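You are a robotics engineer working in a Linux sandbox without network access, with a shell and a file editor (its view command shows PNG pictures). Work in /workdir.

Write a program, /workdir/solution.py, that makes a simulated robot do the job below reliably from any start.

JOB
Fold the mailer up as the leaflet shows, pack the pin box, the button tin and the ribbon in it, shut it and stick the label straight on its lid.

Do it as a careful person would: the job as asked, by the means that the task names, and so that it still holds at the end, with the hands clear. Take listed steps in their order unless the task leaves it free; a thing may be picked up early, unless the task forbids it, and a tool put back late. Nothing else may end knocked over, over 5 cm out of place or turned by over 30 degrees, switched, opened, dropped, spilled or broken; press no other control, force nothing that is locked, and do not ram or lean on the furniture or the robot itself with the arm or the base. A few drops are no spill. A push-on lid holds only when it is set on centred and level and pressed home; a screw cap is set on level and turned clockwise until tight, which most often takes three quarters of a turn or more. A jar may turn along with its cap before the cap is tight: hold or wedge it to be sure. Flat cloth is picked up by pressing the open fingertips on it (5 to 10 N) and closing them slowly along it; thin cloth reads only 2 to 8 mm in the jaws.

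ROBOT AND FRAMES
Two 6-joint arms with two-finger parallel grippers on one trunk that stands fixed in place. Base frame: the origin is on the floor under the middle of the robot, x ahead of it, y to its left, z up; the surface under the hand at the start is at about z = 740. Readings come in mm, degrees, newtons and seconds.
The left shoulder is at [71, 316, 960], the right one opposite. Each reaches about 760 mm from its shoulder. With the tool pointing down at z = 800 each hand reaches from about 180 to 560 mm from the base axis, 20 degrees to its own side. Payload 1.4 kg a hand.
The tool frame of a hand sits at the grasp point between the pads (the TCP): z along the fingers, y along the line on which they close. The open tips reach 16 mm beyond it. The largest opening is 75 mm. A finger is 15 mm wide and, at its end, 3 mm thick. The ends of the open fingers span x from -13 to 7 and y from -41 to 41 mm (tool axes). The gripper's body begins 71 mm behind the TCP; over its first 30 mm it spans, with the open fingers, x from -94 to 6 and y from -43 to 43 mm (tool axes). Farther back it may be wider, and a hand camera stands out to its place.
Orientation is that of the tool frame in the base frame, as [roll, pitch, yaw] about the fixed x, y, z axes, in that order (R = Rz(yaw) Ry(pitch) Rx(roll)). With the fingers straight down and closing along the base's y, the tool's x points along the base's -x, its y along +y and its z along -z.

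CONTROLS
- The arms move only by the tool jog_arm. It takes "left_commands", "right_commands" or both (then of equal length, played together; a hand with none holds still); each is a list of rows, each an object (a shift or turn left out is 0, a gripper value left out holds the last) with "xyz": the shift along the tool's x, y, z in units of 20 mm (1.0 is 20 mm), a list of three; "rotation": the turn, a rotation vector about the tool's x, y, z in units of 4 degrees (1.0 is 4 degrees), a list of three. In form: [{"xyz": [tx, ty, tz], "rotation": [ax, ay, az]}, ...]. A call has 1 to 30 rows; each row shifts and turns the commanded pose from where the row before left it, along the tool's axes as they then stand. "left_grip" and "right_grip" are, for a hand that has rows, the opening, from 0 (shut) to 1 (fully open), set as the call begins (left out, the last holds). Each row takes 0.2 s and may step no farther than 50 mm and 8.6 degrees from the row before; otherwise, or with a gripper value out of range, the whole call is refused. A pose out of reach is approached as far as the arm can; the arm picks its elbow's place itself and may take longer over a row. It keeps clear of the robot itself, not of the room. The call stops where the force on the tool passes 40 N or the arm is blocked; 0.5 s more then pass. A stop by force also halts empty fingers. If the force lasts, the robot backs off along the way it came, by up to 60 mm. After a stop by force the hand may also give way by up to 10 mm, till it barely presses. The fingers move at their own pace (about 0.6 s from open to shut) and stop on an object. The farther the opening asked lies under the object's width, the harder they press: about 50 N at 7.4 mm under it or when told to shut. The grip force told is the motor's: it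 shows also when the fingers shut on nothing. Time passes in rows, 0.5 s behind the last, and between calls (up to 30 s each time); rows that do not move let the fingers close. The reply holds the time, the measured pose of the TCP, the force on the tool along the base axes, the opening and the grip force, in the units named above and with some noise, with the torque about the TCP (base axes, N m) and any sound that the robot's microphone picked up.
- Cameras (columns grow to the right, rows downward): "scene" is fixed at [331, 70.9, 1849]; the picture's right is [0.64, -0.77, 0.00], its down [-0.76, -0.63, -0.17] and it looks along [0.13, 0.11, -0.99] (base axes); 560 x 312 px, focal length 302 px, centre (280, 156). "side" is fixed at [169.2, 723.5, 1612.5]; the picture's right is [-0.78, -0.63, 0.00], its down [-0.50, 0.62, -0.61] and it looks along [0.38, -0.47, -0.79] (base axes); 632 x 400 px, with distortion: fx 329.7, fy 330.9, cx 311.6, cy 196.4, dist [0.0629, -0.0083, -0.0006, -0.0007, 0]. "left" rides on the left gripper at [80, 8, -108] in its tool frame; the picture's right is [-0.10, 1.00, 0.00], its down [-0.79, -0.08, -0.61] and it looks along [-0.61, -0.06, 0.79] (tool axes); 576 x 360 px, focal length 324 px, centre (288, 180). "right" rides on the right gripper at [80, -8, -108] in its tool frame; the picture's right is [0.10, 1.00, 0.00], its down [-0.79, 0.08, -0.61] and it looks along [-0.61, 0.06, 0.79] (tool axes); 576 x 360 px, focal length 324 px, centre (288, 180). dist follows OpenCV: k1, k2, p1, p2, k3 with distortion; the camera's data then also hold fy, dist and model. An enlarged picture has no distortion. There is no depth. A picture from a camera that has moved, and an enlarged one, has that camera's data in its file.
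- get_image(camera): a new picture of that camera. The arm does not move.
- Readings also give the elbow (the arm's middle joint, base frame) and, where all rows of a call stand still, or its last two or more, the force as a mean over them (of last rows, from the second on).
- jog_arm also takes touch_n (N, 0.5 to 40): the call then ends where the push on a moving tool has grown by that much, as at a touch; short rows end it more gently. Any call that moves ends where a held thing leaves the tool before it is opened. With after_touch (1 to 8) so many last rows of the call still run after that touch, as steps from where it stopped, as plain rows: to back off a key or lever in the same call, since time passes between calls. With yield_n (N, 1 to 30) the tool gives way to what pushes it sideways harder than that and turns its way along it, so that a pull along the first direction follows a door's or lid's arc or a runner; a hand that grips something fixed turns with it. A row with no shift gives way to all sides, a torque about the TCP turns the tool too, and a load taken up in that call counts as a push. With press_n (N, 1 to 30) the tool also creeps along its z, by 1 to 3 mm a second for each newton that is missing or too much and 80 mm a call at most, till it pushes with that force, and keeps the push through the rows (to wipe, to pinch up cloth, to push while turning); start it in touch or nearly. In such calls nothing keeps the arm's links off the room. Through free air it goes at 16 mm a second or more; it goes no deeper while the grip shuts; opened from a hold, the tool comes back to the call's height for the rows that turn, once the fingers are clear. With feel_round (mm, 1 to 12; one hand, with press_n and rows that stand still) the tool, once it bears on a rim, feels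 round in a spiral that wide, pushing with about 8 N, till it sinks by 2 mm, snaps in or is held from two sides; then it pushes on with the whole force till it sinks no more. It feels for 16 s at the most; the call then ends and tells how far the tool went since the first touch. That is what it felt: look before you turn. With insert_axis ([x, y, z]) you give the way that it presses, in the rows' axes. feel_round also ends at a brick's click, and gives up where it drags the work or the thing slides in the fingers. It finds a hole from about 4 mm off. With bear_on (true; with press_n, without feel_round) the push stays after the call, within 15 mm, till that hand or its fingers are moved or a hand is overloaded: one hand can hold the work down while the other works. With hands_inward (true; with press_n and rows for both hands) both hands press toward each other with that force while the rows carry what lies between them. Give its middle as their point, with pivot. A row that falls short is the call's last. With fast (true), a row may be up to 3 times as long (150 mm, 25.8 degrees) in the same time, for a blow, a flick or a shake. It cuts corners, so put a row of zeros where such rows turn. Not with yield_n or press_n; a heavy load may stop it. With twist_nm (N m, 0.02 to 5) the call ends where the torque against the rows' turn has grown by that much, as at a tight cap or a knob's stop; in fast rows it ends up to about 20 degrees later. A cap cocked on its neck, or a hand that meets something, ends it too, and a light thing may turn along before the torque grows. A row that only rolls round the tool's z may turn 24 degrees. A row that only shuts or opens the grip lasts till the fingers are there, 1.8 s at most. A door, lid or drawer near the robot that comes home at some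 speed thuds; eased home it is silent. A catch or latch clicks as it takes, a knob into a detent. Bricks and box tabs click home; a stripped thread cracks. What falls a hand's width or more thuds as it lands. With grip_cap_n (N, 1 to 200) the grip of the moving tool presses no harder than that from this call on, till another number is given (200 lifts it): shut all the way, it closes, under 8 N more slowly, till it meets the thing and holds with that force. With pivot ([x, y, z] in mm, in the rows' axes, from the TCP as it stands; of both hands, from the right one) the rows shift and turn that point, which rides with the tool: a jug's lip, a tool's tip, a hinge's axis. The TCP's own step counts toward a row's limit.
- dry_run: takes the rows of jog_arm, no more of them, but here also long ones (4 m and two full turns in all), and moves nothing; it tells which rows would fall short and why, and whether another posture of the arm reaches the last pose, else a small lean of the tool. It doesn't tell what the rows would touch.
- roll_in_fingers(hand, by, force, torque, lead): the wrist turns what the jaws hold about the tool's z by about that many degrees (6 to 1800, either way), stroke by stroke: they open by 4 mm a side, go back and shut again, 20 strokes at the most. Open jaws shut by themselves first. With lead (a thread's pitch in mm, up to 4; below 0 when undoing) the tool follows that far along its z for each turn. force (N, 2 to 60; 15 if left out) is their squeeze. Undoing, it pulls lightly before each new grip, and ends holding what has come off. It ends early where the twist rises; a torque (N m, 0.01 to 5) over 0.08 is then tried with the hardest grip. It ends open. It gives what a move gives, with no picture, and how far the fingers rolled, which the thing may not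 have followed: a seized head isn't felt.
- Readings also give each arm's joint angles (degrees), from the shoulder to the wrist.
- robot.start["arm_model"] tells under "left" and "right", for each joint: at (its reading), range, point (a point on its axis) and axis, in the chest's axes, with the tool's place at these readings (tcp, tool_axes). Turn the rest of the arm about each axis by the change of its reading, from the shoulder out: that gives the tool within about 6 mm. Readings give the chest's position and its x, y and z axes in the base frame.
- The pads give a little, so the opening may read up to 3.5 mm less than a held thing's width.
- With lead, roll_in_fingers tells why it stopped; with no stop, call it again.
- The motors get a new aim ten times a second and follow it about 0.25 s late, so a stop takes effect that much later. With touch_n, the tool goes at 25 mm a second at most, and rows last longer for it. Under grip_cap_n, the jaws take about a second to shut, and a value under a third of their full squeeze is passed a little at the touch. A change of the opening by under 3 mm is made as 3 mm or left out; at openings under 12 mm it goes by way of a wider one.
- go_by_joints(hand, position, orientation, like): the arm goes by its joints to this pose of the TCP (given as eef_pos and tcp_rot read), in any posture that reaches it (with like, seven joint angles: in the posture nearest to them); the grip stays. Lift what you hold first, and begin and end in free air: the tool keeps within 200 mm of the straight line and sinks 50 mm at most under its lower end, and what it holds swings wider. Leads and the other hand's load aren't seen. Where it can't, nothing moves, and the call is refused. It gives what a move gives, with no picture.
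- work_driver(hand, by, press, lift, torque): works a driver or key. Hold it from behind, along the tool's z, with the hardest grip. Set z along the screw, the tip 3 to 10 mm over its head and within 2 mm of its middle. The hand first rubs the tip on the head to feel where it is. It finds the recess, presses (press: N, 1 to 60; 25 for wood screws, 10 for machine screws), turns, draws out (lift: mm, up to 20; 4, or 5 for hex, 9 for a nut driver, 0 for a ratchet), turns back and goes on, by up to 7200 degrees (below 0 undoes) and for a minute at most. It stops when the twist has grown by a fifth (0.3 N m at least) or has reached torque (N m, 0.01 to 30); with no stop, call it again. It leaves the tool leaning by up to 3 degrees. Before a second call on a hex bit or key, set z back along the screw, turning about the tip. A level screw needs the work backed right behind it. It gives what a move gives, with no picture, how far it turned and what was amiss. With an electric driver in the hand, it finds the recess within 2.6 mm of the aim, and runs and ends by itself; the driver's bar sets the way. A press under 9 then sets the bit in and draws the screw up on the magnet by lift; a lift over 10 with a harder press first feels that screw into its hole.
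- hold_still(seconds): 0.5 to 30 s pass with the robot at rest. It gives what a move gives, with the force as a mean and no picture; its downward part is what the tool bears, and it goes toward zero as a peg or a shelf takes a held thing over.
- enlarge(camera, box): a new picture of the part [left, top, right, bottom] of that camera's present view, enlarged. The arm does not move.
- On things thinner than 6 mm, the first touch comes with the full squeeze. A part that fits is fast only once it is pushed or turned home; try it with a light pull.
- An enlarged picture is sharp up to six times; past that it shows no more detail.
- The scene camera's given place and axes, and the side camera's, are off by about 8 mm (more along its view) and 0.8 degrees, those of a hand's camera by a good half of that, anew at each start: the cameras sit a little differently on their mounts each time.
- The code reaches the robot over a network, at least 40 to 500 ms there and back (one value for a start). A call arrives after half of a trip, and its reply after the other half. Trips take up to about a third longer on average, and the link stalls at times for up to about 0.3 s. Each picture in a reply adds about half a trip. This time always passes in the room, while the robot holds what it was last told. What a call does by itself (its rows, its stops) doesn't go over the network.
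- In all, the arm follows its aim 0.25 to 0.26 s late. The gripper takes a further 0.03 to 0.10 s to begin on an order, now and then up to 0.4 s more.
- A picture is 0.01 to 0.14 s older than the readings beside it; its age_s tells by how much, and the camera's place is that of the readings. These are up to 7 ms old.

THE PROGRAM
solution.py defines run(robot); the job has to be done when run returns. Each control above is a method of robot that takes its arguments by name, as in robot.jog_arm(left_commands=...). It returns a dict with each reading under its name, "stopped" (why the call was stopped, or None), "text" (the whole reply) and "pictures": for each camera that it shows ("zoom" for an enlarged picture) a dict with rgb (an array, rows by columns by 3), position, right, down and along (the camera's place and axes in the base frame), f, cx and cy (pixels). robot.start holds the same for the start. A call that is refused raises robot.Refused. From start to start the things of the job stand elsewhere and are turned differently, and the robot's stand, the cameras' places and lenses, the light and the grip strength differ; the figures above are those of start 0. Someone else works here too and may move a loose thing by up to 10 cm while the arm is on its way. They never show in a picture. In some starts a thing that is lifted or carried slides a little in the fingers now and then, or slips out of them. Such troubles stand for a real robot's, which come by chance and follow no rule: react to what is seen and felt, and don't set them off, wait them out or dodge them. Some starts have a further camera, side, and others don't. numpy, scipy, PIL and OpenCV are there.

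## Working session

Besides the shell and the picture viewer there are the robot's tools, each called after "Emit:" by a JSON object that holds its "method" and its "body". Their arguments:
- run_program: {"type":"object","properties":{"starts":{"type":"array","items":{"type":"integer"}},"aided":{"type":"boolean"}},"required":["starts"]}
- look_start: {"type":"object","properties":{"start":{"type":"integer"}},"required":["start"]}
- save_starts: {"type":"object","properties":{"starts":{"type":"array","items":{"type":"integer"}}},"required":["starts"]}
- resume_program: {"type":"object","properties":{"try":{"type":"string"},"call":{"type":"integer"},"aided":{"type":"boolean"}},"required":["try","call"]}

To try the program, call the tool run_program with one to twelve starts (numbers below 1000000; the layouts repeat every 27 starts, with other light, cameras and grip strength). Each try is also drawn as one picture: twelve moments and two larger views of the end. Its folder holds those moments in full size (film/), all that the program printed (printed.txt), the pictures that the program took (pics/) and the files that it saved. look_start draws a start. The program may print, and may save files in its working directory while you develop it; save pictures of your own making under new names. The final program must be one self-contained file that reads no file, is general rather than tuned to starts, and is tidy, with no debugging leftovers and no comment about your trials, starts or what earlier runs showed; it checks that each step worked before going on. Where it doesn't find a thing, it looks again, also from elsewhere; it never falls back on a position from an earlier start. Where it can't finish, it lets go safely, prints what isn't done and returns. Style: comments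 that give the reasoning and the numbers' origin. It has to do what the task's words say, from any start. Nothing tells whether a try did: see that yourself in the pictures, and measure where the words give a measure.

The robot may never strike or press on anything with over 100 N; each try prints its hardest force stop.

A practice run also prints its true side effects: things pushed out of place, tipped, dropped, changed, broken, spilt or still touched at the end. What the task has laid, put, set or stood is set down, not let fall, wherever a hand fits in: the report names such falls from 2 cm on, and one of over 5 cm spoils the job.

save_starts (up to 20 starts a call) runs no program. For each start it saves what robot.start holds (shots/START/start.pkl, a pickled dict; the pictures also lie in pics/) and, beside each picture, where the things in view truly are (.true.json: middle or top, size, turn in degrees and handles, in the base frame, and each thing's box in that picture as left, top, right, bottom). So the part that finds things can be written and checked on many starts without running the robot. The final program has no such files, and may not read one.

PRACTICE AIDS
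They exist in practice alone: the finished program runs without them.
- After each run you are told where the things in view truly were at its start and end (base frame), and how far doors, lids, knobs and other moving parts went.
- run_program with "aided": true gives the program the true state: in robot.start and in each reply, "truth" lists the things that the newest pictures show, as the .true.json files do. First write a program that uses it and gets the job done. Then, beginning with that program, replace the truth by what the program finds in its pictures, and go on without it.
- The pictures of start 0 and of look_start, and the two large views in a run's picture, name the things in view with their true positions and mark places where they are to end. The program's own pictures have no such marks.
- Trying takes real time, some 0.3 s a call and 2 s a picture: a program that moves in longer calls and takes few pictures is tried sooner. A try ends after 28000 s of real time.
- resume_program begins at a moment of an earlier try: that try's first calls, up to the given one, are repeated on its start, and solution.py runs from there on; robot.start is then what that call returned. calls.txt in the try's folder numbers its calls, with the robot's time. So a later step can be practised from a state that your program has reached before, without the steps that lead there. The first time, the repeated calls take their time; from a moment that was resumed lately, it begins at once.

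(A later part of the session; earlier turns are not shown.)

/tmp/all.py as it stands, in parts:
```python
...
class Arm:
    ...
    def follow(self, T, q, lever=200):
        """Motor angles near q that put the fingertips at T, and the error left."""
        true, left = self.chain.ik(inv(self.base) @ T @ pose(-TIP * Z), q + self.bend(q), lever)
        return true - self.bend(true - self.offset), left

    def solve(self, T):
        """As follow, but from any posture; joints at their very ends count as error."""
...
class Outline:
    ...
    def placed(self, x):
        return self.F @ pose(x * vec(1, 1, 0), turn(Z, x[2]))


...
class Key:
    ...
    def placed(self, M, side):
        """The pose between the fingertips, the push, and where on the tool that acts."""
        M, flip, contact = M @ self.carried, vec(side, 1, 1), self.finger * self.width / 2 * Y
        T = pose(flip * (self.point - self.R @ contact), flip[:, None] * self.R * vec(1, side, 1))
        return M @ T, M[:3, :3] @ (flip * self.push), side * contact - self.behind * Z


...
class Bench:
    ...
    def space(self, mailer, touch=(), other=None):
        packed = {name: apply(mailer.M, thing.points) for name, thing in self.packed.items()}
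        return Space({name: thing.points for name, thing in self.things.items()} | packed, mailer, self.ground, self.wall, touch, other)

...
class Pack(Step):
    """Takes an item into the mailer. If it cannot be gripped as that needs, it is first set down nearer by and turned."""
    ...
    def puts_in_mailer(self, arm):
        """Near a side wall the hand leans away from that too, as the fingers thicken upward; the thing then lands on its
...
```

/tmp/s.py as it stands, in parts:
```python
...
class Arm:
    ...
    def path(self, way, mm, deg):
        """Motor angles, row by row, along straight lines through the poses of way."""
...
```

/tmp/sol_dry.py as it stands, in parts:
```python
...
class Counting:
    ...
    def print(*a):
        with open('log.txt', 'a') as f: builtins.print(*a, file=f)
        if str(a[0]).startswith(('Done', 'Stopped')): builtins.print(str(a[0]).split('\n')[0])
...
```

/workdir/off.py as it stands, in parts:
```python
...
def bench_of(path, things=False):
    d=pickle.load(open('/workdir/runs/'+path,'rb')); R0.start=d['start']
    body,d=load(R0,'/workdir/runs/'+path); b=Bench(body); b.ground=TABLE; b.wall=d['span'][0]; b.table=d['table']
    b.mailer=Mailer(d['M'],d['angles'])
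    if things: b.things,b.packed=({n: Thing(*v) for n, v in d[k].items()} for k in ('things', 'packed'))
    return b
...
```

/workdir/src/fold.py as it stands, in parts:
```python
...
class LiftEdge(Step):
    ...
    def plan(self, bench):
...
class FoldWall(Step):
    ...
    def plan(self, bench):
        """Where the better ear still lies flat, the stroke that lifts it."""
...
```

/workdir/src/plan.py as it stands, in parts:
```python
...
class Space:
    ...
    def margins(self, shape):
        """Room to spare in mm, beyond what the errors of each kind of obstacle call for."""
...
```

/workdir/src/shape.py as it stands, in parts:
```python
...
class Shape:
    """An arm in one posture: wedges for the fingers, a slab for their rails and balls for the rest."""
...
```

```bash
cd /workdir && ./pv 1 2 109_start2053/992; f=$(python3 - <<'E'
import glob,os
r='109_start2053'; calls=[int(l.split()[0]) for l in open(f'runs/{r}/calls.txt') if l.split()[-1] in ('enlarge','get_image')]
pics=sorted(glob.glob(f'runs/{r}/pics/*.png'),key=lambda f:int(os.path.basename(f).split('_')[0]))
print(pics[calls.index(992)-len(calls)])
E
); echo $f; cat dry.py | head -120
```

```text
runs/109_start2053/pics/1054_zoom.png
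import sys,io,contextlib,os,time,pickle,multiprocessing as mp
os.environ['OMP_NUM_THREADS']='1'
exec(compile(open(os.environ.get('SOL','/workdir/solution.py')).read(),os.environ.get('SOL','/workdir/solution.py'),'exec'))
os.makedirs('/tmp/dry',exist_ok=True); os.chdir('/tmp/dry')
LAY=pickle.load(open('/workdir/lay.pkl','rb')); rng=np.random.default_rng(int(os.environ.get('SEED',0)))
class Fake:
    class Refused(Exception): pass
    def __init__(s,i): s.start=pickle.load(open(f'/workdir/shots/{i}/start.pkl','rb')); s.i=i; s.rows=0; s.hold=2.3
    def rep(s):
        r={'stopped':None,'text':'heard click','time':0}
        for a in s.bench.body.arms:
            T=a.chain.fk(a.aim_q);a.wanted=a.aim_q;n=a.name
            r.update({n+'_eef_pos':T[:3,3],n+'_tcp_rot':Rot.from_matrix(T[:3,:3]).as_euler('xyz',degrees=True),n+'_joint angles':np.insert(a.aim_q,2,0),n+'_force':np.zeros(3),n+'_width':max(s.hold,a.grip*75)})
        return r
    def jog_arm(s,**k):
        s.rows+=len(k.get('left_commands') or k['right_commands'])+3
        if any(75*k.get(n+'_grip',0)>s.hold+2 for n in ('left','right')): s.hold=2.3
        if 'grip_cap_n' in k: s.hold=s.w if k['grip_cap_n']==GENTLE else 2.3
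        return s.rep()
    def hold_still(s,**k): return s.rep()
class Counting(Counting):
    def __getattr__(s,k): s.n+=1; return getattr(s.r,k)
def get_ready(b):
    f=b.body.robot.r; f.bench=b; M,b.table,foot=LAY[f.i]; b.mailer=Mailer(M); b.things=things_of(f.i)
    b.things['leaflet']=Thing(foot@pose(10*Y,turn(X,-25)),(520,10,330),16)
    b.wall=min(next(y for y in range(-900, 0, 10) if y >= b.wall or b.on_top(450, y) and b.on_top(550, y)), b.where('feeder')[1,3]-210)
    b.rest(*b.body.arms)
    if os.environ.get('CAL'):
        for arm in b.body.arms:
            for q in view_postures(b,arm): b.travel(arm,q,75)
            b.rest(arm)
        list(b.viewpoints())
    b.ground=TABLE; b.table=cv2.convexHull(np.float32(np.vstack([b.table[:,0]]+[t.points[t.points[:,2]<TABLE+15,:2] for t in b.things.values()])))
def see(b,cams,loose=(),others=()):
    if 'lid' in loose and 'back wall' in loose:
        b.mailer=Mailer(b.mailer.M@pose(np.r_[rng.normal(size=2)*8,0],turn(Z,rng.normal()*5)),b.mailer.angles)
    if len(cams)>2: print('  <>',b.mailer.M[:2,3].round(),round(heading(b.mailer.M[:,0])),compare(b.mailer,b.mailer).split('|')[1][:50])
    return 0,1
Bench.see=see
_go=Bench.go
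def go(b,s,*keys,**k): b.body.robot.r.w=keys[0].width-1; return _go(b,s,*keys,**k)
Bench.go=go
Bench.inspect=lambda b,name,cam,T,*a,**k: T
def find_label(b,likely): return b.standing('label',likely)
def peek(*a,**k): pass
to_log=lpeek=checkpoint=peek; RESUME=None; STOP=int(os.environ['STOP']) if 'STOP' in os.environ else None
def one(i):
    global rng; rng=np.random.default_rng([int(os.environ.get("SEED",0)),i]); out=io.StringIO(); t0=time.time(); f=Fake(i)
    with contextlib.redirect_stdout(out):
        try: run(f)
        except Exception: import traceback; print('Stopped',traceback.format_exc())
    s=out.getvalue(); open(f'/tmp/dry/{i}.txt','w').write(s)
    sc=[float(x) for x in re.findall(r'\* ([\d.]+) ',s)]
    return f"{i}: {time.time()-t0:.0f}s calls {f.bench.body.robot.n} sim {f.rows/5:.0f}s moves {s.count('* move')} tries {s.count('== ')} troubles {s.count('TROUBLE')} staged {s.count('staged')//2} "+' '.join(l[:140] for l in s.splitlines() if l.startswith('Stopped'))
if __name__=='__main__':
    ids=[int(a) for a in sys.argv[1:]] or range(27)
    for r in mp.Pool(2).imap_unordered(one,ids): print(r,flush=True)
```

View /workdir/m1.png

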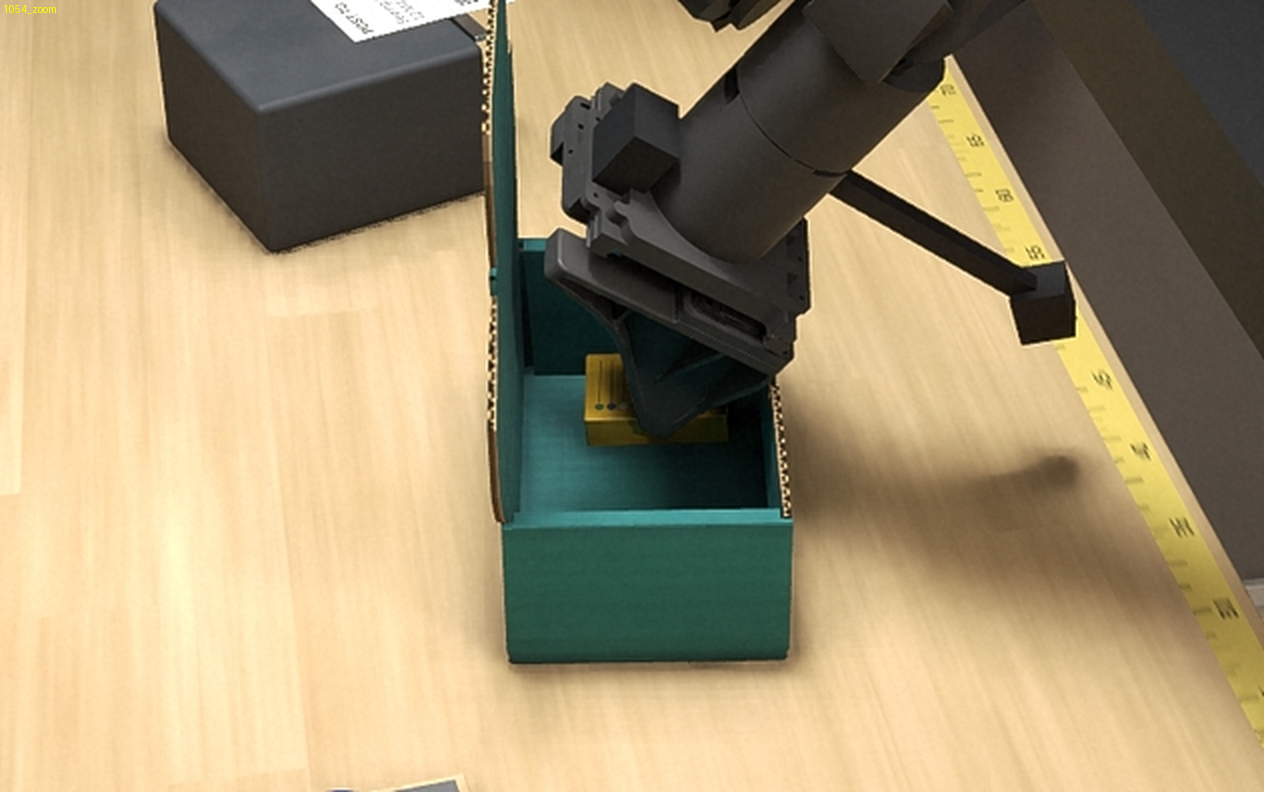

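```bash
cd /workdir && ./pv 2 1 109_start2053/1000 109_start2053/1001 109_start2053/1013 109_start2053/1018; sed -n '/== pack the ribbon #0/,/== fold the right lid wing/p' runs/109_start2131/log.txt | cut -c1-170 | grep -v "^  <.*[0-9] $" | sed -E 's/F=[0-9]+ B=.*LI=[0-9()]+//'; sed -n '/== pack the pin box #0/,/== pack the ribbon/p' runs/109_start2131/log.txt | grep -E "down|over|pin box left" | cut -c1-170| sed -E 's/F=[0-9]+ B=.*I=[0-9()]+//'
```

```text
== pack the ribbon #0 call 877 real 2421 cpu 141
  * 5.7 left 1 {place: [-46, -11], tilt: 0, roll: 0} things:1 card:1
  * 0.0 left 1 {turned: 105, tilt: 31} 
  (885) ribbon left 0.72 at [581. 307. 748.] by [ 0. -2.  0.] err [ 0.6 -2. ] -0.0
  [910] down [-45.1 -10.   12.6] tip [-43.3 -11.8  13.2] w 47.4 f [-0.4  1.2 -4. ]:  | M -1.1 -2.3 0.7 @ [415. 149.] heard:
  [913] over [-42.9 -15.   36.6] tip [-41.6 -16.6  35.1] w 36.2 f [-0.2  0.4 -1.4]:  | M -0.8 -2.6 0.5 @ [415. 149.] heard:
  <919> 0.51 at [413. 149.] -83 err 0.9 1.1 -0.1 | 
  (922) ribbon left 0.66 at [395. 190. 743.] by [-3.7  2.5  0. ] err [-0.2 -0.6] -0.0
  (925) button tin left 0.65 at [429. 149. 743.] by [-1.8  0.7  0. ] err [-1.3 -1.6] 0.0
  (928) pin box left 0.64 at [411.  95. 743.] by [ 0.   0.1 -1. ] err [-0.9 -1.7] -0.9
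SAVED k16 call 929
== pack the pin box #0 call 929 real 2499 cpu 146
  * 2.7 left 1 {tilt: 0, roll: 0} card:3
  * 2.7 right 1 {v: -20, toward: -24, tilt: 45} 
  [944] holds [ 88.9 -20.   66.1] tip [ 87.7 -19.1  66.8] w 0.0 f [ 1.1 -0.7 -7.3]: F=89 B=90 rfe=89 rbe=89 RO=90 RT=94 RI=85 | M -1.0 -1.1 0.2 @ [413. 149.] heard: click
  <961> 0.51 at [415. 148.] -82 err 1.0 0.9 -0.2 | 
  (964) button tin left 0.65 at [433. 151. 743.] by [ 3.  -0.7  0. ] err [0.  1.5] 0.0
  (967) ribbon left 0.67 at [398. 190. 743.] by [ 1.8 -1.   0. ] err [1.5 0.8] -0.0
  (970) pin box left 0.63 at [416.  94. 743.] by [-3.  -3.8  1.2] err [-1.4 -0.3] -0.7
== pack the pin box #1 call 970 real 2577 cpu 148
  * 2.4 right 1 {tilt: 0, roll: 0} reach:4 card:4
  * 2.4 left -1 {v: -20, toward: -24, tilt: 45} 
  [982] holds [ 88.9 -20.   66.1] tip [ 86.7 -19.5  66.5] w 0.0 f [ 1.5 -1.  -7.5]:  | M -1.0 -1.0 0.1 @ [415. 148.] heard: click
  <999> 0.52 at [416. 148.] -82 err 1.0 1.1 -0.1 | 
  (1002) button tin left 0.65 at [433. 151. 743.] by [-0.5  0.   0. ] err [0.2 1.1] 0.0
  (1005) ribbon left 0.67 at [397. 190. 743.] by [0.  1.2 0. ] err [0.5 0.9] -0.0
  (1008) pin box left 0.63 at [419.  95. 743.] by [-3.  -2.4  0. ] err [-1.1 -1.9] -0.7
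== pack the pin box #2 call 1008 real 2654 cpu 151
  * 2.1 left 1 {tilt: 0, roll: 0} card:5
  * 2.1 right 1 {v: -20, toward: -24, tilt: 45} 
  [1021] holds [ 88.9 -20.   66.1] tip [ 89.3 -20.   66.8] w 0.0 f [ 0.2 -0.3 -8.1]: F=89 B=90 rfe=89 rbe=89 RO=90 RT=94 RI=85 | M -1.1 -1.4 0.2 @ [416. 148.] heard: clic
  <1038> 0.50 at [422. 146.] -81 err 0.9 0.9 -0.3 | 
  (1041) button tin left 0.65 at [439. 151. 743.] by [1.  0.5 0. ] err [0.2 2. ] 0.0
  (1044) ribbon left 0.66 at [404. 189. 743.] by [ 0. -1.  0.] err [1.5 0.4] -0.0
  (1047) pin box left 0.64 at [427.  93. 743.] by [ 4.5 -3.7  1.2] err [-1.3 -2.2] -0.5
== fold the right lid wing #0 call 1047 real 2736 cpu 154
  (746) pin box left 0.85 at [573. 230. 748.] by [ 0.  -0.7  0. ] err [ 0.9 -1.4] -0.3
  [767] down [-231.2   17.     3.9] tip [-231.3   13.1    5.4] w 55.4 f [ 0.1  1.  -4.5]:  | M -1.2 -1.2 0.0 @ [410. 149.] heard:
  [770] over [-231.2   17.    29.4] tip [-230.8   16.    28.4] w 43.4 f [-0.3 -0.1  0.4]:  | M -1.2 -1.2 0.0 @ [410. 149.] heard:
  (788) pin box left 0.66 at [397. 383. 740.] by [3.8 1.5 2. ] err [2.3 4.1] 2.6
  [810] down [49.9  0.4 12.2] tip [48.1 -2.4 12.2] w 35.4 f [ 2.3  3.3 -6.6]:  | M 1.5 3.0 0.4 @ [410. 149.] heard: click
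  [813] over [47.6 -5.3 35.4] tip [45.8 -9.2 31.7] w 23.8 f [-0.3 -0.5  1.5]:  | M -0.1 3.4 0.3 @ [410. 149.] heard: click
  (824) pin box left 0.64 at [411.  99. 743.] by [-3.7  0.1 -1. ] err [-1.4 -1.9] -0.8
  [860] down [-2.  21.1  9.3] tip [ 0.4 19.7  9.4] w 44.2 f [ 0.2  2.4 -4.4]:  | M -1.1 -1.0 0.2 @ [415. 149.]
  [863] over [-1.9 13.8 32.2] tip [-2.2 11.4 29.1] w 33.0 f [ 0.1  0.2 -0.2]:  | M -1.1 -1.1 0.1 @ [415. 149.] heard:
  (876) pin box left 0.64 at [412.  95. 743.] by [ 0.7 -3.7 -1.4] err [-0.7 -1.5] -0.2
  (970) pin box left 0.63 at [416.  94. 743.] by [-3.  -3.8  1.2] err [-1.4 -0.3] -0.7
  (1008) pin box left 0.63 at [419.  95. 743.] by [-3.  -2.4  0. ] err [-1.1 -1.9] -0.7
  (1047) pin box left 0.64 at [427.  93. 743.] by [ 4.5 -3.7  1.2] err [-1.3 -2.2] -0.5
  [1284] down tip [ -6.  -26.6  67.8] w 0.2 f [ 0.2 -0.3 -0.3]:  rw=93 lw=95 | M -1.0 -1.1 0.1 @ [442. 127.] heard: click
== stick the label down straight #0 call 1302 real 3412 cpu 171
```

View /workdir/m1.png

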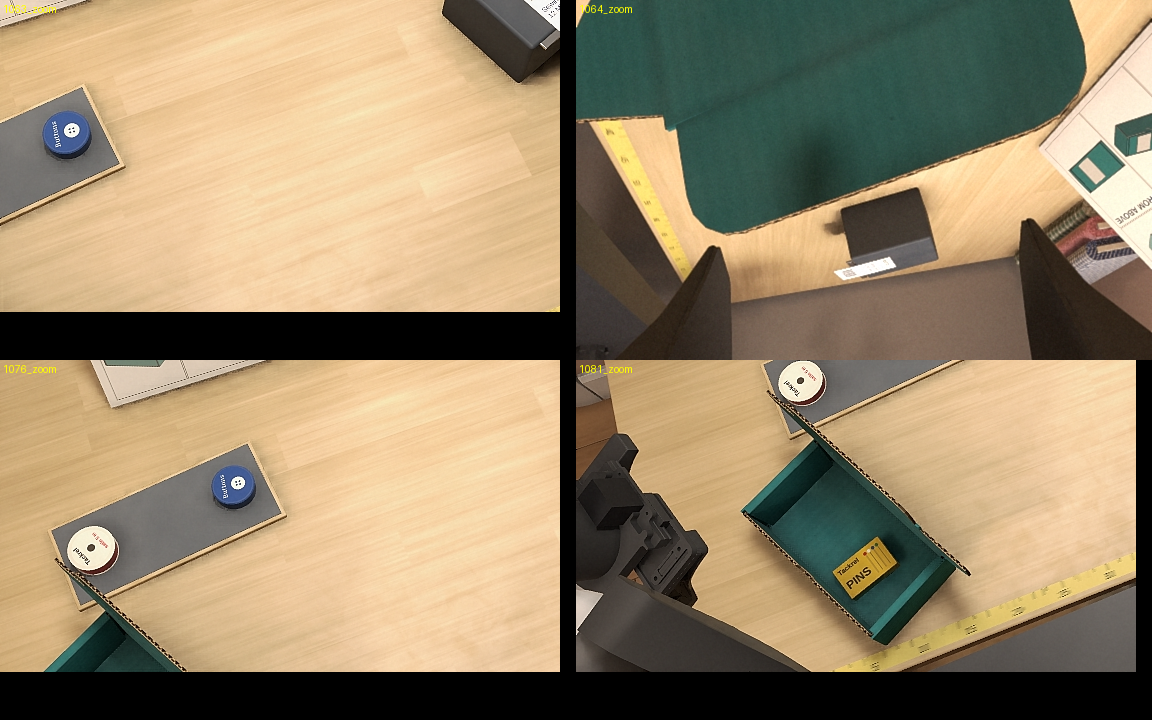

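```bash
cd /workdir && cat off.py; sed -n '/class Chain/,$p' src/base.py; sed -n '/== pack the pin box #0/,/TROUBLE/p' runs/109_start2053/log.txt | grep "^  <"; ls runs/109_start2053/*.pkl | grep /k | tr '\n' ' '
```

```text
import os; os.environ['OMP_NUM_THREADS']='1'
from lib import *
import sys
class R0: Refused=Exception
def bench_of(path, things=False):
    d=pickle.load(open('/workdir/runs/'+path,'rb')); R0.start=d['start']
    body,d=load(R0,'/workdir/runs/'+path); b=Bench(body); b.ground=TABLE; b.wall=d['span'][0]; b.table=d['table']
    b.mailer=Mailer(d['M'],d['angles'])
    if things: b.things,b.packed=({n: Thing(*v) for n, v in d[k].items()} for k in ('things', 'packed'))
    return b
def show(b, strokes, n=4):
    out=[]
    for s in strokes:
        sp=b.examine(s,-60); out.append((s.cost+crowding(sp),s))
    for c,s in sorted(out,key=lambda x:x[0])[:n]: note(f'{c:.1f}',s)
def spy(step, b, n=3):
    def pp(self, strokes, helpers):
        show(self,strokes,n); show(self,helpers(self.body.other(strokes[0].arm)),n); return NO_PLAN
    old=Bench.plan_pair; Bench.plan_pair=pp
    try: step.plan(b)
    finally: Bench.plan_pair=old
    p=step.plan(b); print('PAIR',round(p[0],1)); note('',*p[1:])
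def at_survey(run, n, things=True):
    import glob
    ks=[(pickle.load(open(f,'rb'))['n'],f) for f in glob.glob(f'/workdir/runs/{run}/k*.pkl')]
    b=bench_of(run+'/'+os.path.basename(max(k for k in ks if k[0]<=n+1)[1]),things)
    d=pickle.load(open(f'/workdir/runs/{run}/v{n:04d}.pkl','rb')); b.mailer=Mailer(*d['found']); b.true=Mailer(*d['true']); return b
def J6(arm,q):
    T,ax,pt=arm.chain.joints(q); return np.c_[cross(ax,T[:3,3]-pt)/1000,ax]
class Chain:
    """The arm's six joints, from robot.start["arm_model"] (its third entry is a dummy)."""
    REAL = [0, 1, 3, 4, 5, 6]
    # Rough masses (kg) of upper arm, forearm, the two wrist links and the gripper of an arm this size.
    MASS = np.triu(np.tile([1.2, 1.0, 0.45, 0.35, 0.6], (6, 1)), -1)

    def __init__(self, model, chest):
        self.q0 = np.array(model['at'])[self.REAL]
        self.axis = np.array([unit(a) for a in np.array(model['axis'])[self.REAL]])
        self.point = np.array(model['point'])[self.REAL] + chest
        self.lo, self.hi = np.array(model['range'])[self.REAL].T
        self.tool = pose(np.array(model['tcp']) + chest, Rot.from_matrix(np.array(model['tool_axes']).T).as_matrix())
        self.K = np.array([[[0, -a[2], a[1]], [a[2], 0, -a[0]], [-a[1], a[0], 0]] for a in self.axis])
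        self.KK = self.K @ self.K

    def joints(self, q):
        """Tool pose, and each joint's axis and point, at these angles."""
        a = np.radians(q - self.q0)[:, None, None]
        Rs = np.eye(3) + np.sin(a) * self.K + (1 - np.cos(a)) * self.KK
        R, t, ax, pt = np.eye(3), np.zeros(3), [], []
        for Ri, w, p in zip(Rs, self.axis, self.point):
            ax.append(R @ w)
            pt.append(R @ p + t)
            R = R @ Ri
            t = pt[-1] - R @ p
        return pose(t, R) @ self.tool, np.array(ax), np.array(pt)

    def fk(self, q):
        return self.joints(q)[0]

    def weight(self, q):
        """Torque of the arm's own weight on each joint (N m)."""
        T, ax, pt = self.joints(q)
        middles = np.vstack([(pt[1:4] + pt[2:5]) / 2, pt[5], apply(T, [-44, 0, -90])])
        lever = self.MASS @ middles - self.MASS.sum(1)[:, None] * pt
        return 9.81e-3 * (cross(lever, -Z) * ax).sum(1)

    def ik(self, T, q, lever=200):
        """Joint angles for T near q, and what is left of the error (mm; a turn counts at this lever)."""
        q, last = np.array(q, float), np.inf
        for i in range(40):
            F, ax, pt = self.joints(q)
            e = np.r_[T[:3, 3] - F[:3, 3], lever * cv2.Rodrigues(T[:3, :3] @ F[:3, :3].T)[0].ravel()]
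            left = np.linalg.norm(e)
            if left < 0.05 or (i > 8 and left > 0.995 * last):
                break
            last = left
            J = np.vstack([cross(ax, F[:3, 3] - pt).T, lever * ax.T])
            damp = lever ** 2 / 400 * np.eye(6)
            dq = np.degrees(np.linalg.solve(J.T @ J + damp, J.T @ e))
            pinned = ((q <= self.lo) & (dq < 0)) | ((q >= self.hi) & (dq > 0))
            if pinned.any():
                J[:, pinned] = 0
                dq = np.degrees(np.linalg.solve(J.T @ J + damp, J.T @ e))
            q = np.clip(q + dq * min(1, 25 / (np.abs(dq).max() + 1e-9)), self.lo, self.hi)
        return q, left
  <978> 0.42 at [376.  11.] -97 err -0.1 0.7 -0.3 
runs/109_start2053/k00.pkl runs/109_start2053/k01.pkl runs/109_start2053/k02.pkl runs/109_start2053/k03.pkl runs/109_start2053/k04.pkl runs/109_start2053/k05.pkl runs/109_start2053/k06.pkl runs/109_start2053/k07.pkl runs/109_start2053/k08.pkl runs/109_start2053/k09.pkl runs/109_start2053/k10.pkl runs/109_start2053/k11.pkl runs/109_start2053/k12.pkl runs/109_start2053/k13.pkl runs/109_start2053/k14.pkl runs/109_start2053/k15.pkl runs/109_start2053/k16.pkl runs/109_start2053/k17.pkl runs/109_start2053/k18.pkl runs/109_start2053/k19.pkl runs/109_start2053/k20.pkl runs/109_start2053/k21.pkl runs/109_start2053/k22.pkl 
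```

```bash
cd /workdir && cat > t60.py <<'E'
from off import *
b=bench_of('109_start2053/k13.pkl',True); arm=b.body.left
st=Pack(b,'pin box'); sc,put=b.plan(st.puts_in_mailer(arm)); print(sc,put.how,put.why, arm.chain.lo,arm.chain.hi)
q=None
for k in put.keys:
    T,p,c=k.placed(b.mailer.M,1); q,l=arm.solve(T) if q is None else arm.follow(T,q); print(k.point,q,l, b.space(b.mailer,put.touch).margins(Shape(arm,q,k.width)))
E
python3 t60.py; cat src/shape.py src/plan.py
```

```text
2.84421447534103 {'place': (51, -1), 'tilt': 0, 'roll': 0} {'reach': 99, 'trunk': np.float64(50.561497555472556), 'table': np.float64(15.573850006110774), 'wall': 99, 'things': 99, 'card': np.float64(2.889463811647425), 'touched': 99, 'arm': 99} [-148.  -88.    2.  -88.    2. -118.] [173. 118. 175.  88. 178. 118.]
[ 41.1 -21.   99.2] [ 48.9  19.8 116.5   6.1 100.2  39.7] 0.018696505290894234 {'trunk': np.float64(57.60916457048111), 'table': np.float64(103.1909086182228), 'wall': np.float64(600.4124478435053), 'things': np.float64(187.0845708639615), 'card': np.float64(23.926601984036107), 'touched': np.float64(300.4431154445102)}
[ 44.6 -12.4  64.4] [ 48.5  25.9 117.1  -0.8 100.   39.3] 0.013951762029004179 {'trunk': np.float64(50.561497555472556), 'table': np.float64(68.41027143216127), 'wall': np.float64(595.9270287103154), 'things': np.float64(172.9598100700324), 'card': np.float64(15.290646250110434), 'touched': np.float64(281.3591843979137)}
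[47.7 -4.9 33.9] [ 48.1  31.8 116.7  -6.3  99.7  38.9] 0.010690677464980048 {'trunk': np.float64(64.77117554120053), 'table': np.float64(37.97536221808264), 'wall': np.float64(591.9983424771195), 'things': np.float64(164.46146310053408), 'card': np.float64(8.57611446188289), 'touched': np.float64(267.0725737681636)}
[49.9  0.4 12.2] [ 47.8  36.1 115.9  -9.8  99.6  38.7] 0.0052841182710494025 {'trunk': np.float64(74.92443170551502), 'table': np.float64(16.23485588980917), 'wall': np.float64(589.1895582125721), 'things': np.float64(160.27923556688114), 'card': np.float64(2.889463811647425), 'touched': np.float64(258.47246966122907)}
[49.9  0.4 12.2] [ 47.8  36.1 115.9  -9.8  99.6  38.7] 0.00010313229434647996 {'trunk': np.float64(74.92963324590181), 'table': np.float64(15.573850006110774), 'wall': np.float64(586.3115767094578), 'things': np.float64(157.95152801148942), 'card': np.float64(2.8909023123326953), 'touched': np.float64(258.47504763528866)}
[47.6 -5.3 35.4] [ 48.1  31.5 116.7  -6.   99.7  38.9] 0.0075021960794238295 {'trunk': np.float64(64.09908068578801), 'table': np.float64(38.76372870096031), 'wall': np.float64(589.3086294265297), 'things': np.float64(162.38410044260104), 'card': np.float64(8.681251377125294), 'touched': np.float64(267.6976881110104)}
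[ 44.6 -12.4  64.4] [ 48.5  25.9 117.1  -0.8 100.   39.3] 0.011839702223949209 {'trunk': np.float64(50.5648607579588), 'table': np.float64(67.75122630684655), 'wall': np.float64(593.0513756136859), 'things': np.float64(170.64321785925713), 'card': np.float64(15.288825801108779), 'touched': np.float64(281.3611426876343)}
[ 41.1 -21.   99.2] [ 48.9  19.8 116.5   6.1 100.2  39.7] 0.017361542236556258 {'trunk': np.float64(57.61982522991373), 'table': np.float64(102.53414496030734), 'wall': np.float64(597.5427171752102), 'things': np.float64(184.9079935844781), 'card': np.float64(22.83986099447457), 'touched': np.float64(300.4423736329664)}


# ---------------------------------------------------------------------------------------------- room that an arm takes
# Measured from pictures of one hand taken by the other. Tool axes, from the fingertips, in mm.

FINGER_BACK = vec(0, 24, 44, 55, 68)        # distance behind the tip,
FINGER_HEEL = vec(-6, -26, -48, -62, -94)   # where its sloping edge lies there (the straight one is at x = 6),
FINGER_THICK = vec(3, 6.5, 12, 16, 22)      # and how thick it is
PALM = 79                                   # the fingers' carriers bridge the jaws this far behind the tips
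PLATE = np.array([[x, y, z] for x in (-94, -44, 6) for y in (-43, 0, 43) for z in (-87, -104)])
LENS = vec(85, 0, -133)
AXLE = vec(-44, 0, -133)                    # the last joint's axis, where the camera's stalk sits on it
WRIST = vec(-44, 0, -182)


def outside(*beyond):
    """Distance from a solid, given how far points lie beyond each of its faces; below zero inside."""
    b = np.array(beyond)
    return np.sqrt((np.maximum(b, 0) ** 2).sum(0)) + np.minimum(b.max(0), 0)


class Shape:
    """An arm in one posture: wedges for the fingers, a slab for their rails and balls for the rest."""

    def __init__(self, arm, q, width):
        T, _, joint = arm.chain.joints(q + arm.bend(q))
        joint = apply(arm.base, joint)
        self.T, self.width, self.shoulder = arm.base @ T @ pose(TIP * Z), width, joint[0]
        lens, axle, wrist = apply(self.T, [LENS - 8 * arm.side * Y, AXLE, WRIST])
        runs = [(lens, lens, 1, 17), (axle, lens, 8, 7), (axle, wrist, 3, 33), (joint[4], 1.35 * joint[4] - 0.35 * wrist, 2, 39),
                (joint[3], joint[3], 1, 44), (joint[3], joint[2], 7, 36), (joint[2], joint[1], 5, 42)]
        runs += [(self.T[:3, 3], apply(self.T, arm.load * Z), 3, 30)] if arm.load else []
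        self.balls = np.vstack([np.linspace(a, b, n) for a, b, n, _ in runs])
        self.radii = np.concatenate([np.full(n, r) for _, _, n, r in runs])

    def corners(self):
        fingers = [np.c_[x + 0 * FINGER_BACK, s * (self.width / 2 + FINGER_THICK), -FINGER_BACK] for x in (FINGER_HEEL, 6) for s in (1, -1)]
        return apply(self.T, np.vstack(fingers + [PLATE]))

    def from_fingers(self, pts):
        x, y, z = apply(inv(self.T), pts).T
        y = np.abs(y) - self.width / 2
        return outside(np.maximum(-y, y - np.interp(-z, FINGER_BACK, FINGER_THICK)), np.maximum(z, -87 - z),
                       np.maximum(x - 6, 0.65 * (np.interp(-z, FINGER_BACK, FINGER_HEEL) - x)))

    def from_rest(self, pts):
        x, y, z = apply(inv(self.T), pts).T
        balls = np.sqrt(np.maximum((pts ** 2).sum(1)[:, None] + (self.balls ** 2).sum(1) - 2 * pts @ self.balls.T, 0)) - self.radii
        return np.minimum(outside(np.abs(x + 44) - 50, np.abs(y) - 43, np.abs(z + 95.5) - 8.5), balls.min(1))

    def points(self):
        corners = self.corners()
        return np.vstack([corners, self.balls]), np.r_[np.zeros(len(corners)), self.radii]

    def from_arm(self, other):
        """As dry runs tell, the robot's own check keeps up to 20 mm farther from an upper arm (the last five balls)."""
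        gaps = [np.minimum(a.from_fingers(pts), a.from_rest(pts)) - radii for a, (pts, radii) in ((self, other.points()), (other, self.points()))]
        return min(min(mm[:-5].min(), mm[-5:].min() - 20) for mm in gaps)

    def from_trunk(self):
        """From the trunk's front and top, as dry runs tell them, and with the hand from the arms' bases and what is between."""
        pts, radii = self.points()
        x, y, z = pts[:, 0] - self.shoulder[0], np.abs(pts[:, 1]) - abs(self.shoulder[1]), pts[:, 2]
        bases = np.minimum(outside(np.hypot(x, y) - 70, z - 1030), outside(x, y)) - radii
        return min((outside(pts[:, 0] - 170, z - 865) - radii).min(), bases[:-12].min())

    def hides(self, point, eye):
        sight = np.linspace(point, eye, 60)
        return min(self.from_fingers(sight).min(), self.from_rest(sight).min()) < 45


# ---------------------------------------------------------------------------------------------- keeping clear

class Thing:
    """A block, or a round thing, that stands at the pose T of its foot. The arms keep berth mm away from it."""

    def __init__(self, T, size, berth=10):
        self.T, self.size = T, vec(*size)
        self.berth = berth #dev
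        half = np.maximum(self.size / 2 + berth - 10, 1)
        grid = np.array(list(itertools.product(*[np.linspace(-1, 1, min(int(h / 7) + 2, 15)) for h in half])))
        grid = grid[np.abs(grid).max(1) == 1]
        if size[0] == size[1]:
            grid[:, :2] /= np.maximum(1, np.linalg.norm(grid[:, :2], axis=1, keepdims=True))
        self.points = apply(T, grid * half + self.size / 2 * Z)


class Space:
    """What one arm has to keep clear of: things {name: points}, the mailer and the other arm.

    Its fingers, but nothing else of it, may meet what is named in touch."""

    def __init__(self, things, mailer, ground, wall, touch, other):
        self.ground, self.wall, self.other = ground, wall, other
        self.things = np.vstack([np.empty((0, 3))] + [pts for name, pts in things.items() if name not in touch])
        # Card that lies flat counts as table.
        self.card, self.touched = (pts[pts[:, 2] > TABLE + 5] for pts in map(mailer.points, (set(PANELS) - set(touch), set(PANELS) & set(touch))))
        self.touched = np.vstack([self.touched] + [pts for name, pts in things.items() if name in touch])

    def margins(self, shape):
        """Room to spare in mm, beyond what the errors of each kind of obstacle call for."""
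        pts, radii = shape.points()
        behind = (shape.T[:3, 3] - pts) @ shape.T[:3, 2]
        out = {'trunk': 2 * (shape.from_trunk() - 8), 'table': (pts[:, 2] - radii - self.ground + np.interp(behind, [0, 70], [12, -3])).min(),
               'wall': (pts[:, 1] - radii).min() - self.wall + 10}
        if self.other:
            out['arm'] = (shape.from_arm(self.other) - 8) / 2       # in passing, the robot's own check wants twice the berth
        if len(self.things):
            out['things'] = min(shape.from_fingers(self.things).min(), shape.from_rest(self.things).min()) - 10
        if len(self.card):
            out['card'] = min(shape.from_fingers(self.card).min() - 1, shape.from_rest(self.card).min() - 4)
        if len(self.touched):
            out['touched'] = shape.from_rest(self.touched).min() - 2
        return out

    def route(self, arm, goal, widths, blocked):
        """Motor angles from the arm's aim to the goal, around the blocked ones: two random trees are grown till they meet."""
        start, rng = arm.aim_q, np.random.default_rng(0)

        def spare_at(q):
            return min(self.margins(Shape(arm, q, widths[int(sweep(q - start) > sweep(q - goal))])).values())

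        ends = [(q, min(spare_at(q), WIDE_BERTH) - 2) for q in (start, goal)]

        def free(a, b):
            n = int(sweep(b - a) / 12) + 1
            for i in rng.permutation(n):
                q = a + (b - a) * (i + 1) / n
                if spare_at(q) < min([WIDE_BERTH] + [spare + 0.08 * sweep(q - end) for end, spare in ends]) or any(
                        sweep(q - bad) < min(150, 0.8 * sweep(start - bad), 0.8 * sweep(goal - bad)) for bad in blocked):
                    return False
            return True

        trees, way = ([[start]], [[goal]]), [start, goal] if free(start, goal) else None
        for attempt in range(1500):
            if way:
                break
            mine, theirs = trees[attempt % 2], trees[1 - attempt % 2]
            # Less of the second and third joints lifts the hand, and above the work there is mostly room.
            wish = start + (goal - start) * rng.uniform() + rng.normal(vec(0, -12, -8, 0, 0, 0), vec(20, 15, 20, 25, 25, 30))
            wish = np.clip(wish, arm.chain.lo + 4, arm.chain.hi - 4)
            branch = min(mine, key=lambda b: sweep(wish - b[-1]))
            q = branch[-1] + (wish - branch[-1]) * min(1, rng.uniform(30, 160) / sweep(wish - branch[-1]))
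            if free(branch[-1], q):
                mine.append(branch + [q])
                link = min(theirs, key=lambda b: sweep(q - b[-1]))
                if free(q, link[-1]):
                    way = (mine[-1] + link[::-1])[::-1 if attempt % 2 else 1]
        if not way:
            raise Trouble(f'the {arm.name} arm finds no clear way')
        rows, i = [], 0
        while i < len(way) - 1:
            j = next(j for j in range(len(way) - 1, i, -1) if j == i + 1 or free(way[i], way[j]))
            n = int(max(sweep(way[j] - way[i]) / 36, np.abs(way[j] - way[i])[[0, 3, 4, 5]].sum() / 9)) + 1
            rows += list(np.linspace(way[i], way[j], n + 1)[1:])
            i = j
        return rows


WIDE_BERTH = 20


def sweep(dq):
    """About how far the hand moves, in mm, when the joints turn by dq."""
    return np.linalg.norm(dq * vec(7, 7, 6, 4.5, 3.3, 2.2))
```

```bash
cd /workdir && grep -H "out of reach" runs/*/log.txt | sed -E 's/runs\///; s/\/log.txt//; s/out of reach, approached as far as the arm can//' | cut -c1-190 | tail -40; ls runs/*/log.txt | wc -l
```

```text
107_start2050:   (17) left hand : row 27 (row 27: the arm would meet the other arm; short by 12.0 mm and 4.0 degrees)
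109_start2050:   (17) left hand : row 27 (row 27: the arm would meet the other arm; short by 12.0 mm and 4.0 degrees)
109_start2053:   (993) left hand : row 1 (row 1: the arm can't take that pose from this posture; short by 0.0 mm and 3.0 degrees)
109_start2078:   (5) left hand : row 21 (row 21: the arm would meet the other arm; short by 7.0 mm and 1.0 degrees)
109_start2078:   (587) left hand : row 16 (row 16: the arm would meet the robot's body; short by 4.0 mm and 0.0 degrees)
47
```

```bash
cd /workdir && for s in 2078 2072 2045 2104; do echo "--- $s"; sed -n '/== roll the left inner wall over #0/,/== pack the pin/p' runs/109_start$s/log.txt | grep -vE "^  \([0-9]+\) (pin|button|ribbon|board)" | sed -E "s/\.[0-9]([] ,])/\1/g" | cut -c1-200 | head -24; done
```

```text
--- 2078
== roll the left inner wall over #0 call 1006 real 2797 cpu 397
  * 5 left -1 {pitch: 44, v: 23} card:0 touched:5
  * 5 right 1 {u: 45, tilt: 42} card:9
  <1010> 0.29 at [378. 164.] -96 err -0 0 -0 
  [1019] held [ 45.  -49.   40] tip [ 45 -46  41] w 2 f [  0  -0 -10]: F=89 B=89 rfe=89 lfe=79 rbe=89 RO=90 RT=93 RI=86 | M 0 0 0 @ [378. 164.] heard: click
   (1024) stopped in row 3 (left hand): the held thing left the tool; the commanded pose is now the measured one
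  [1031] in 0 tip [111  25  40] w 41 f [ -4  19 -29]: F=89 rfe=89 lfe=88 lbe=85 RO=90 LO=53 RT=93 LT=48 RI=86 LI=38 | M 0 -1 0 @ [384. 161.] 
   (1032) stopped in row 3 (left hand): the force on the tool passed its limit at 42 N (the readings are from after the stop); the commanded pose is now the measured one
   (1035) stopped in row 5 (left hand): the force on the tool passed its limit at 45 N (the readings are from after the stop); the commanded pose is now the measured one
   (1038) stopped in row 5 (left hand): the force on the tool passed its limit at 43 N (the readings are from after the stop); the commanded pose is now the measured one
  TROUBLE an arm was stopped on its way @do>latch>go>play self.body.play({stroke.arm: rows}, **options)
A try to roll the left inner wall over was broken off: an arm was stopped on its way.
  <1051> 0.66 at [395. 146.] -99 err -0 0 -0 | F=89 B=88 rfe=90 lfe=89 rbe=90 lbe=88 RO=91 LO=47 RT=90(93) LT=14(25) RI=90(86) LI=32(20)
== roll the left inner wall over #1 call 1063 real 2977 cpu 405
  * 7 left -1 {pitch: 38, v: 15} card:0 touched:5
  * 7 right 1 {u: 45, tilt: 42} card:9
  <1067> 0.56 at [395. 146.] -98 err -0 0 -0 
  [1075] held [ 45.  -49.   40] tip [ 45 -46  41] w 2 f [ -0  -0 -12]: F=90 B=88 rfe=89 lfe=87 rbe=89 RO=90 RT=93 RI=86 | M 0 1 -0 @ [395. 146.] 
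   (1082) stopped in row 2 (left hand): the held thing left the tool; the commanded pose is now the measured one
  [1087] in 0 tip [88.  16 20] w 16 f [ 0  4 -8. ]: F=90 rfe=89 lfe=89 lbe=89 RO=90 LO=89 RT=93 LT=76 RI=86 LI=96 | M 0 -0 -0 @ [401. 144.] 
  [1089] in 4 tip [88 19 16] w 16 f [ 0  4 -7]: F=90 rfe=89 lfe=89 lbe=89 RO=90 LO=90 RT=93 LT=74 RI=86 LI=99 | M 0 -0 -0 @ [401. 144.] 
  [1091] in 8 tip [88 21 14] w 15 f [ 0  4 -6]: F=90 rfe=89 lfe=89 lbe=89 RO=90 LO=89 RT=93 LT=73 RI=86 LI=100 | M 0 -0 -0 @ [401. 144.] 
   (1092) stopped in row 3 (left hand): the held thing left the tool; the commanded pose is now the measured one
  [1096] pressed tip [87 24 14] w 14 f [  0   2.  -18]: F=89 rfe=89 lfe=89 lbe=89 RO=90 LO=90 RT=93 LT=71 RI=86 LI=104 | M 0 -0 -0 @ [402. 145.] 
--- 2072
== roll the left inner wall over #0 call 1101 real 2964 cpu 290
  here inf free 8 best 6 after 0
  * move [421. 142.] -93 x1 left -1 {u: 55, tilt: 34} card:9
  <1109> 0.64 at [397. 278.] -68 err -0 -0 -0 
  [1118] held [ 55.  -49.   40] tip [ 55 -49  39] w 2 f [-0  0.  -0]: F=90 B=89 rfe=89 lfe=90 lbe=84 LO=46 LI=22 | M 0 -0 0 @ [397. 278.] heard: click
  <1126> 0.49 at [419. 143.] -92 err -0 -1 0 | F=91 B=88 rfe=90 lfe=91 rbe=90 lbe=86 RO=90 LO=46 RT=90 RI=90 LI=23
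  * 5 left -1 {pitch: 44, v: 23} card:0 touched:5
  * 5 right 1 {u: 45, tilt: 42} card:9
  <1130> 0.54 at [419. 143.] -92 err -0 -1 0 
  [1139] held [ 45.  -49.   40] tip [ 43 -49  41] w 2 f [  0   0.  -12]: F=90 B=89 rfe=89 lfe=90 rbe=89 RO=90 RT=93 RI=86 | M -0 1 0 @ [419. 143.] heard: click
   (1146) stopped in row 2 (left hand): the held thing left the tool; the commanded pose is now the measured one
  [1151] in 0 tip [85 20 17] w 15 f [ 1  1 -2. ]: F=90 rfe=89 lfe=90 lbe=90 RO=90 LO=90 RT=93 LT=48 RI=86 LI=124 | M 1 2 -0 @ [418. 144.] 
  [1153] pressed tip [85.  22 13] w 15 f [  0   3 -19]: F=90 rfe=89 lfe=89 lbe=89 RO=90 LO=90 RT=93 LT=72 RI=86 LI=102 | M 1 2 -0 @ [418. 144.] 
   (1158) heard: click
   (1158) stopped in row 5 (left hand): the held thing left the tool; the commanded pose is now the measured one
  [1162] 15 tip [88 23.  14] w 14 f [  2   0 -15]: F=90 rfe=89 lfe=89 lbe=89 RO=90 LO=90 RT=93 LT=81 RI=86 LI=99 | M 2 2 -0 @ [418. 144.] heard: click
  [1164] level tip [90.  22 11] w 15 f [  1   0 -20]: F=90 rfe=89 lfe=90 lbe=90 RO=90 LO=90 RT=93 LT=95 RI=86 LI=84 | M 2 2 -0 @ [418. 144.] heard: click
  <1175> 0.52 at [420. 143.] -92 err -0 -1 -0 | F=90 B=89 rfe=90 lfe=90 rbe=90 lbe=90 RO=89 LO=90 RT=90(93) LT=90(94) RI=90(86) LI=90(85)
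SAVED k13 call 1176
== pack the pin box #0 call 1176 real 3171 cpu 298
--- 2045
== roll the left inner wall over #0 call 1040 real 2684 cpu 289
  here inf free 7 best 5 after 0
  * move [432. 201.] -78 x1 left -1 {u: 55, tilt: 34} card:10
  <1053> 0.61 at [405. 268.] -65 err 0 0 -0 
  [1060] held [ 55.  -49.   40] tip [ 55 -50.   40] w 2 f [-0  0 -2]: F=90 B=89 rfe=89 lfe=90 lbe=85 LO=45 LI=24 | M -0 -1 -0 @ [405. 268.] heard: click
  <1069> 0.50 at [428. 201.] -77 err 0 0 0 | F=90 B=88 rfe=90 lfe=91 rbe=90 lbe=86 RO=90 LO=44 RT=90 LT=3 RI=90 LI=23
  * 5 left -1 {pitch: 44, v: 23} card:0 touched:5
  * 5 right 1 {u: 45, tilt: 42} card:9
  <1073> 0.43 at [428. 200.] -77 err 0 0 0 
  [1082] held [ 45.  -49.   40] tip [ 45 -47  42] w 2 f [ -0   0 -13. ]: F=90 B=89 rfe=89 lfe=90 rbe=89 RO=90 RT=95 RI=84 | M -0 1 0 @ [428. 201.] heard: click
   (1090) stopped in row 3 (left hand): the held thing left the tool; the commanded pose is now the measured one
  [1094] in 0 tip [89 21 18] w 16 f [ 0  2 -4]: F=90 rfe=89 lfe=90 lbe=90 RO=90 LO=90 RT=95 LT=48 RI=84 LI=124 | M 0 1 -0 @ [428. 201.] 
  [1096] pressed tip [87 23 14] w 14 f [  0   2 -18]: F=90 rfe=89 lfe=89 lbe=89 RO=90 LO=90 RT=94 LT=71 RI=85 LI=104 | M 0 1 -0 @ [428. 202.] 
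   (1101) stopped in row 5 (left hand): the held thing left the tool; the commanded pose is now the measured one
   (1105) heard: click
  [1106] 15 tip [92 25 13] w 18 f [ 3 -3 -6]: F=90 rfe=89 lfe=90 lbe=90 RO=90 LO=90 RT=94 LT=86 RI=85 LI=94 | M 1 2 -0 @ [428. 202.] heard: click
   (1107) stopped in row 6 (left hand): the held thing left the tool; the commanded pose is now the measured one
  [1111] level tip [92 25 11] w 15 f [  1.    0 -21]: F=90 rfe=89 lfe=90 lbe=90 RO=90 LO=90 RT=94 LT=94 RI=85 LI=86 | M 0 2 -0 @ [428. 202.] heard: click
   (1112) stopped in row 4 (left hand): the held thing left the tool; the commanded pose is now the measured one
  <1125> 0.48 at [431. 200.] -77 err 0 0 -0 | F=90 B=89 rfe=90 lfe=90 rbe=90 lbe=90 RO=90 LO=90 RT=90(94) LT=90(93) RI=90(85) LI=90(86)
SAVED k13 call 1126
== pack the pin box #0 call 1126 real 2909 cpu 298
--- 2104
== roll the left inner wall over #0 call 819 real 2189 cpu 160
  * 5 left -1 {pitch: 44, v: 23} card:0 touched:5
  * 5 right 1 {u: 45, tilt: 42} card:9
  <823> 0.53 at [429. 146.] -89 err 0 0 0 
  [832] held [ 45.  -49.   40] tip [ 43 -48  43] w 2 f [  0  -0 -11]: F=90 B=89 rfe=89 lfe=86 rbe=89 RO=90 RT=90 RI=89 | M 0 0 0 @ [429. 146.] heard: click
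   (840) stopped in row 4 (left hand): the held thing left the tool; the commanded pose is now the measured one
  [844] in 0 tip [89 17 19] w 14 f [ 0  2 -4]: F=90 rfe=89 lfe=90 lbe=90 RO=90 LO=90 RT=90 LT=48 RI=89 LI=124 | M -1 -1 0 @ [432. 145.] 
  [846] in 4 tip [89 20 15] w 14 f [ 0  3.  -3]: F=90 rfe=89 lfe=90 lbe=90 RO=90 LO=90 RT=90 LT=49 RI=89 LI=124 | M -1 -1 0 @ [432. 145.] 
  [848] pressed tip [87 23 14] w 14 f [  0   3 -19]: F=90 rfe=89 lfe=89 lbe=89 RO=90 LO=90 RT=90 LT=71 RI=89 LI=104 | M -1 -1 0 @ [432. 145.] 
   (851) stopped in row 3 (left hand): the force on the tool passed its limit at 40 N (the readings are from after the stop); the commanded pose is now the measured one
   (856) stopped in row 5 (left hand): the held thing left the tool; the commanded pose is now the measured one
   (860) heard: click
  [861] 15 tip [91 28 14. ] w 18 f [ 3 -5 -4]: F=89 rfe=89 lfe=90 lbe=90 RO=90 LO=90 RT=90 LT=86 RI=89 LI=95 | M -0 1 -0 @ [432. 145.] heard: click
   (862) stopped in row 7 (left hand): the held thing left the tool; the commanded pose is now the measured one
  [866] level tip [90 27 12] w 14 f [  1  -1 -17]: F=89 rfe=89 lfe=89 lbe=89 RO=90 LO=90 RT=90 LT=95 RI=89 LI=85 | M -0 1 -0 @ [432. 145.] heard: click
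  <877> 0.65 at [439. 146.] -90 err 0 0 0 | F=89 B=89 rfe=90 lfe=90 rbe=90 lbe=90 RO=90 LO=90 RT=90 LT=90(93) RI=90 LI=90(86)
SAVED k13 call 878
== pack the pin box #0 call 878 real 2364 cpu 163
```

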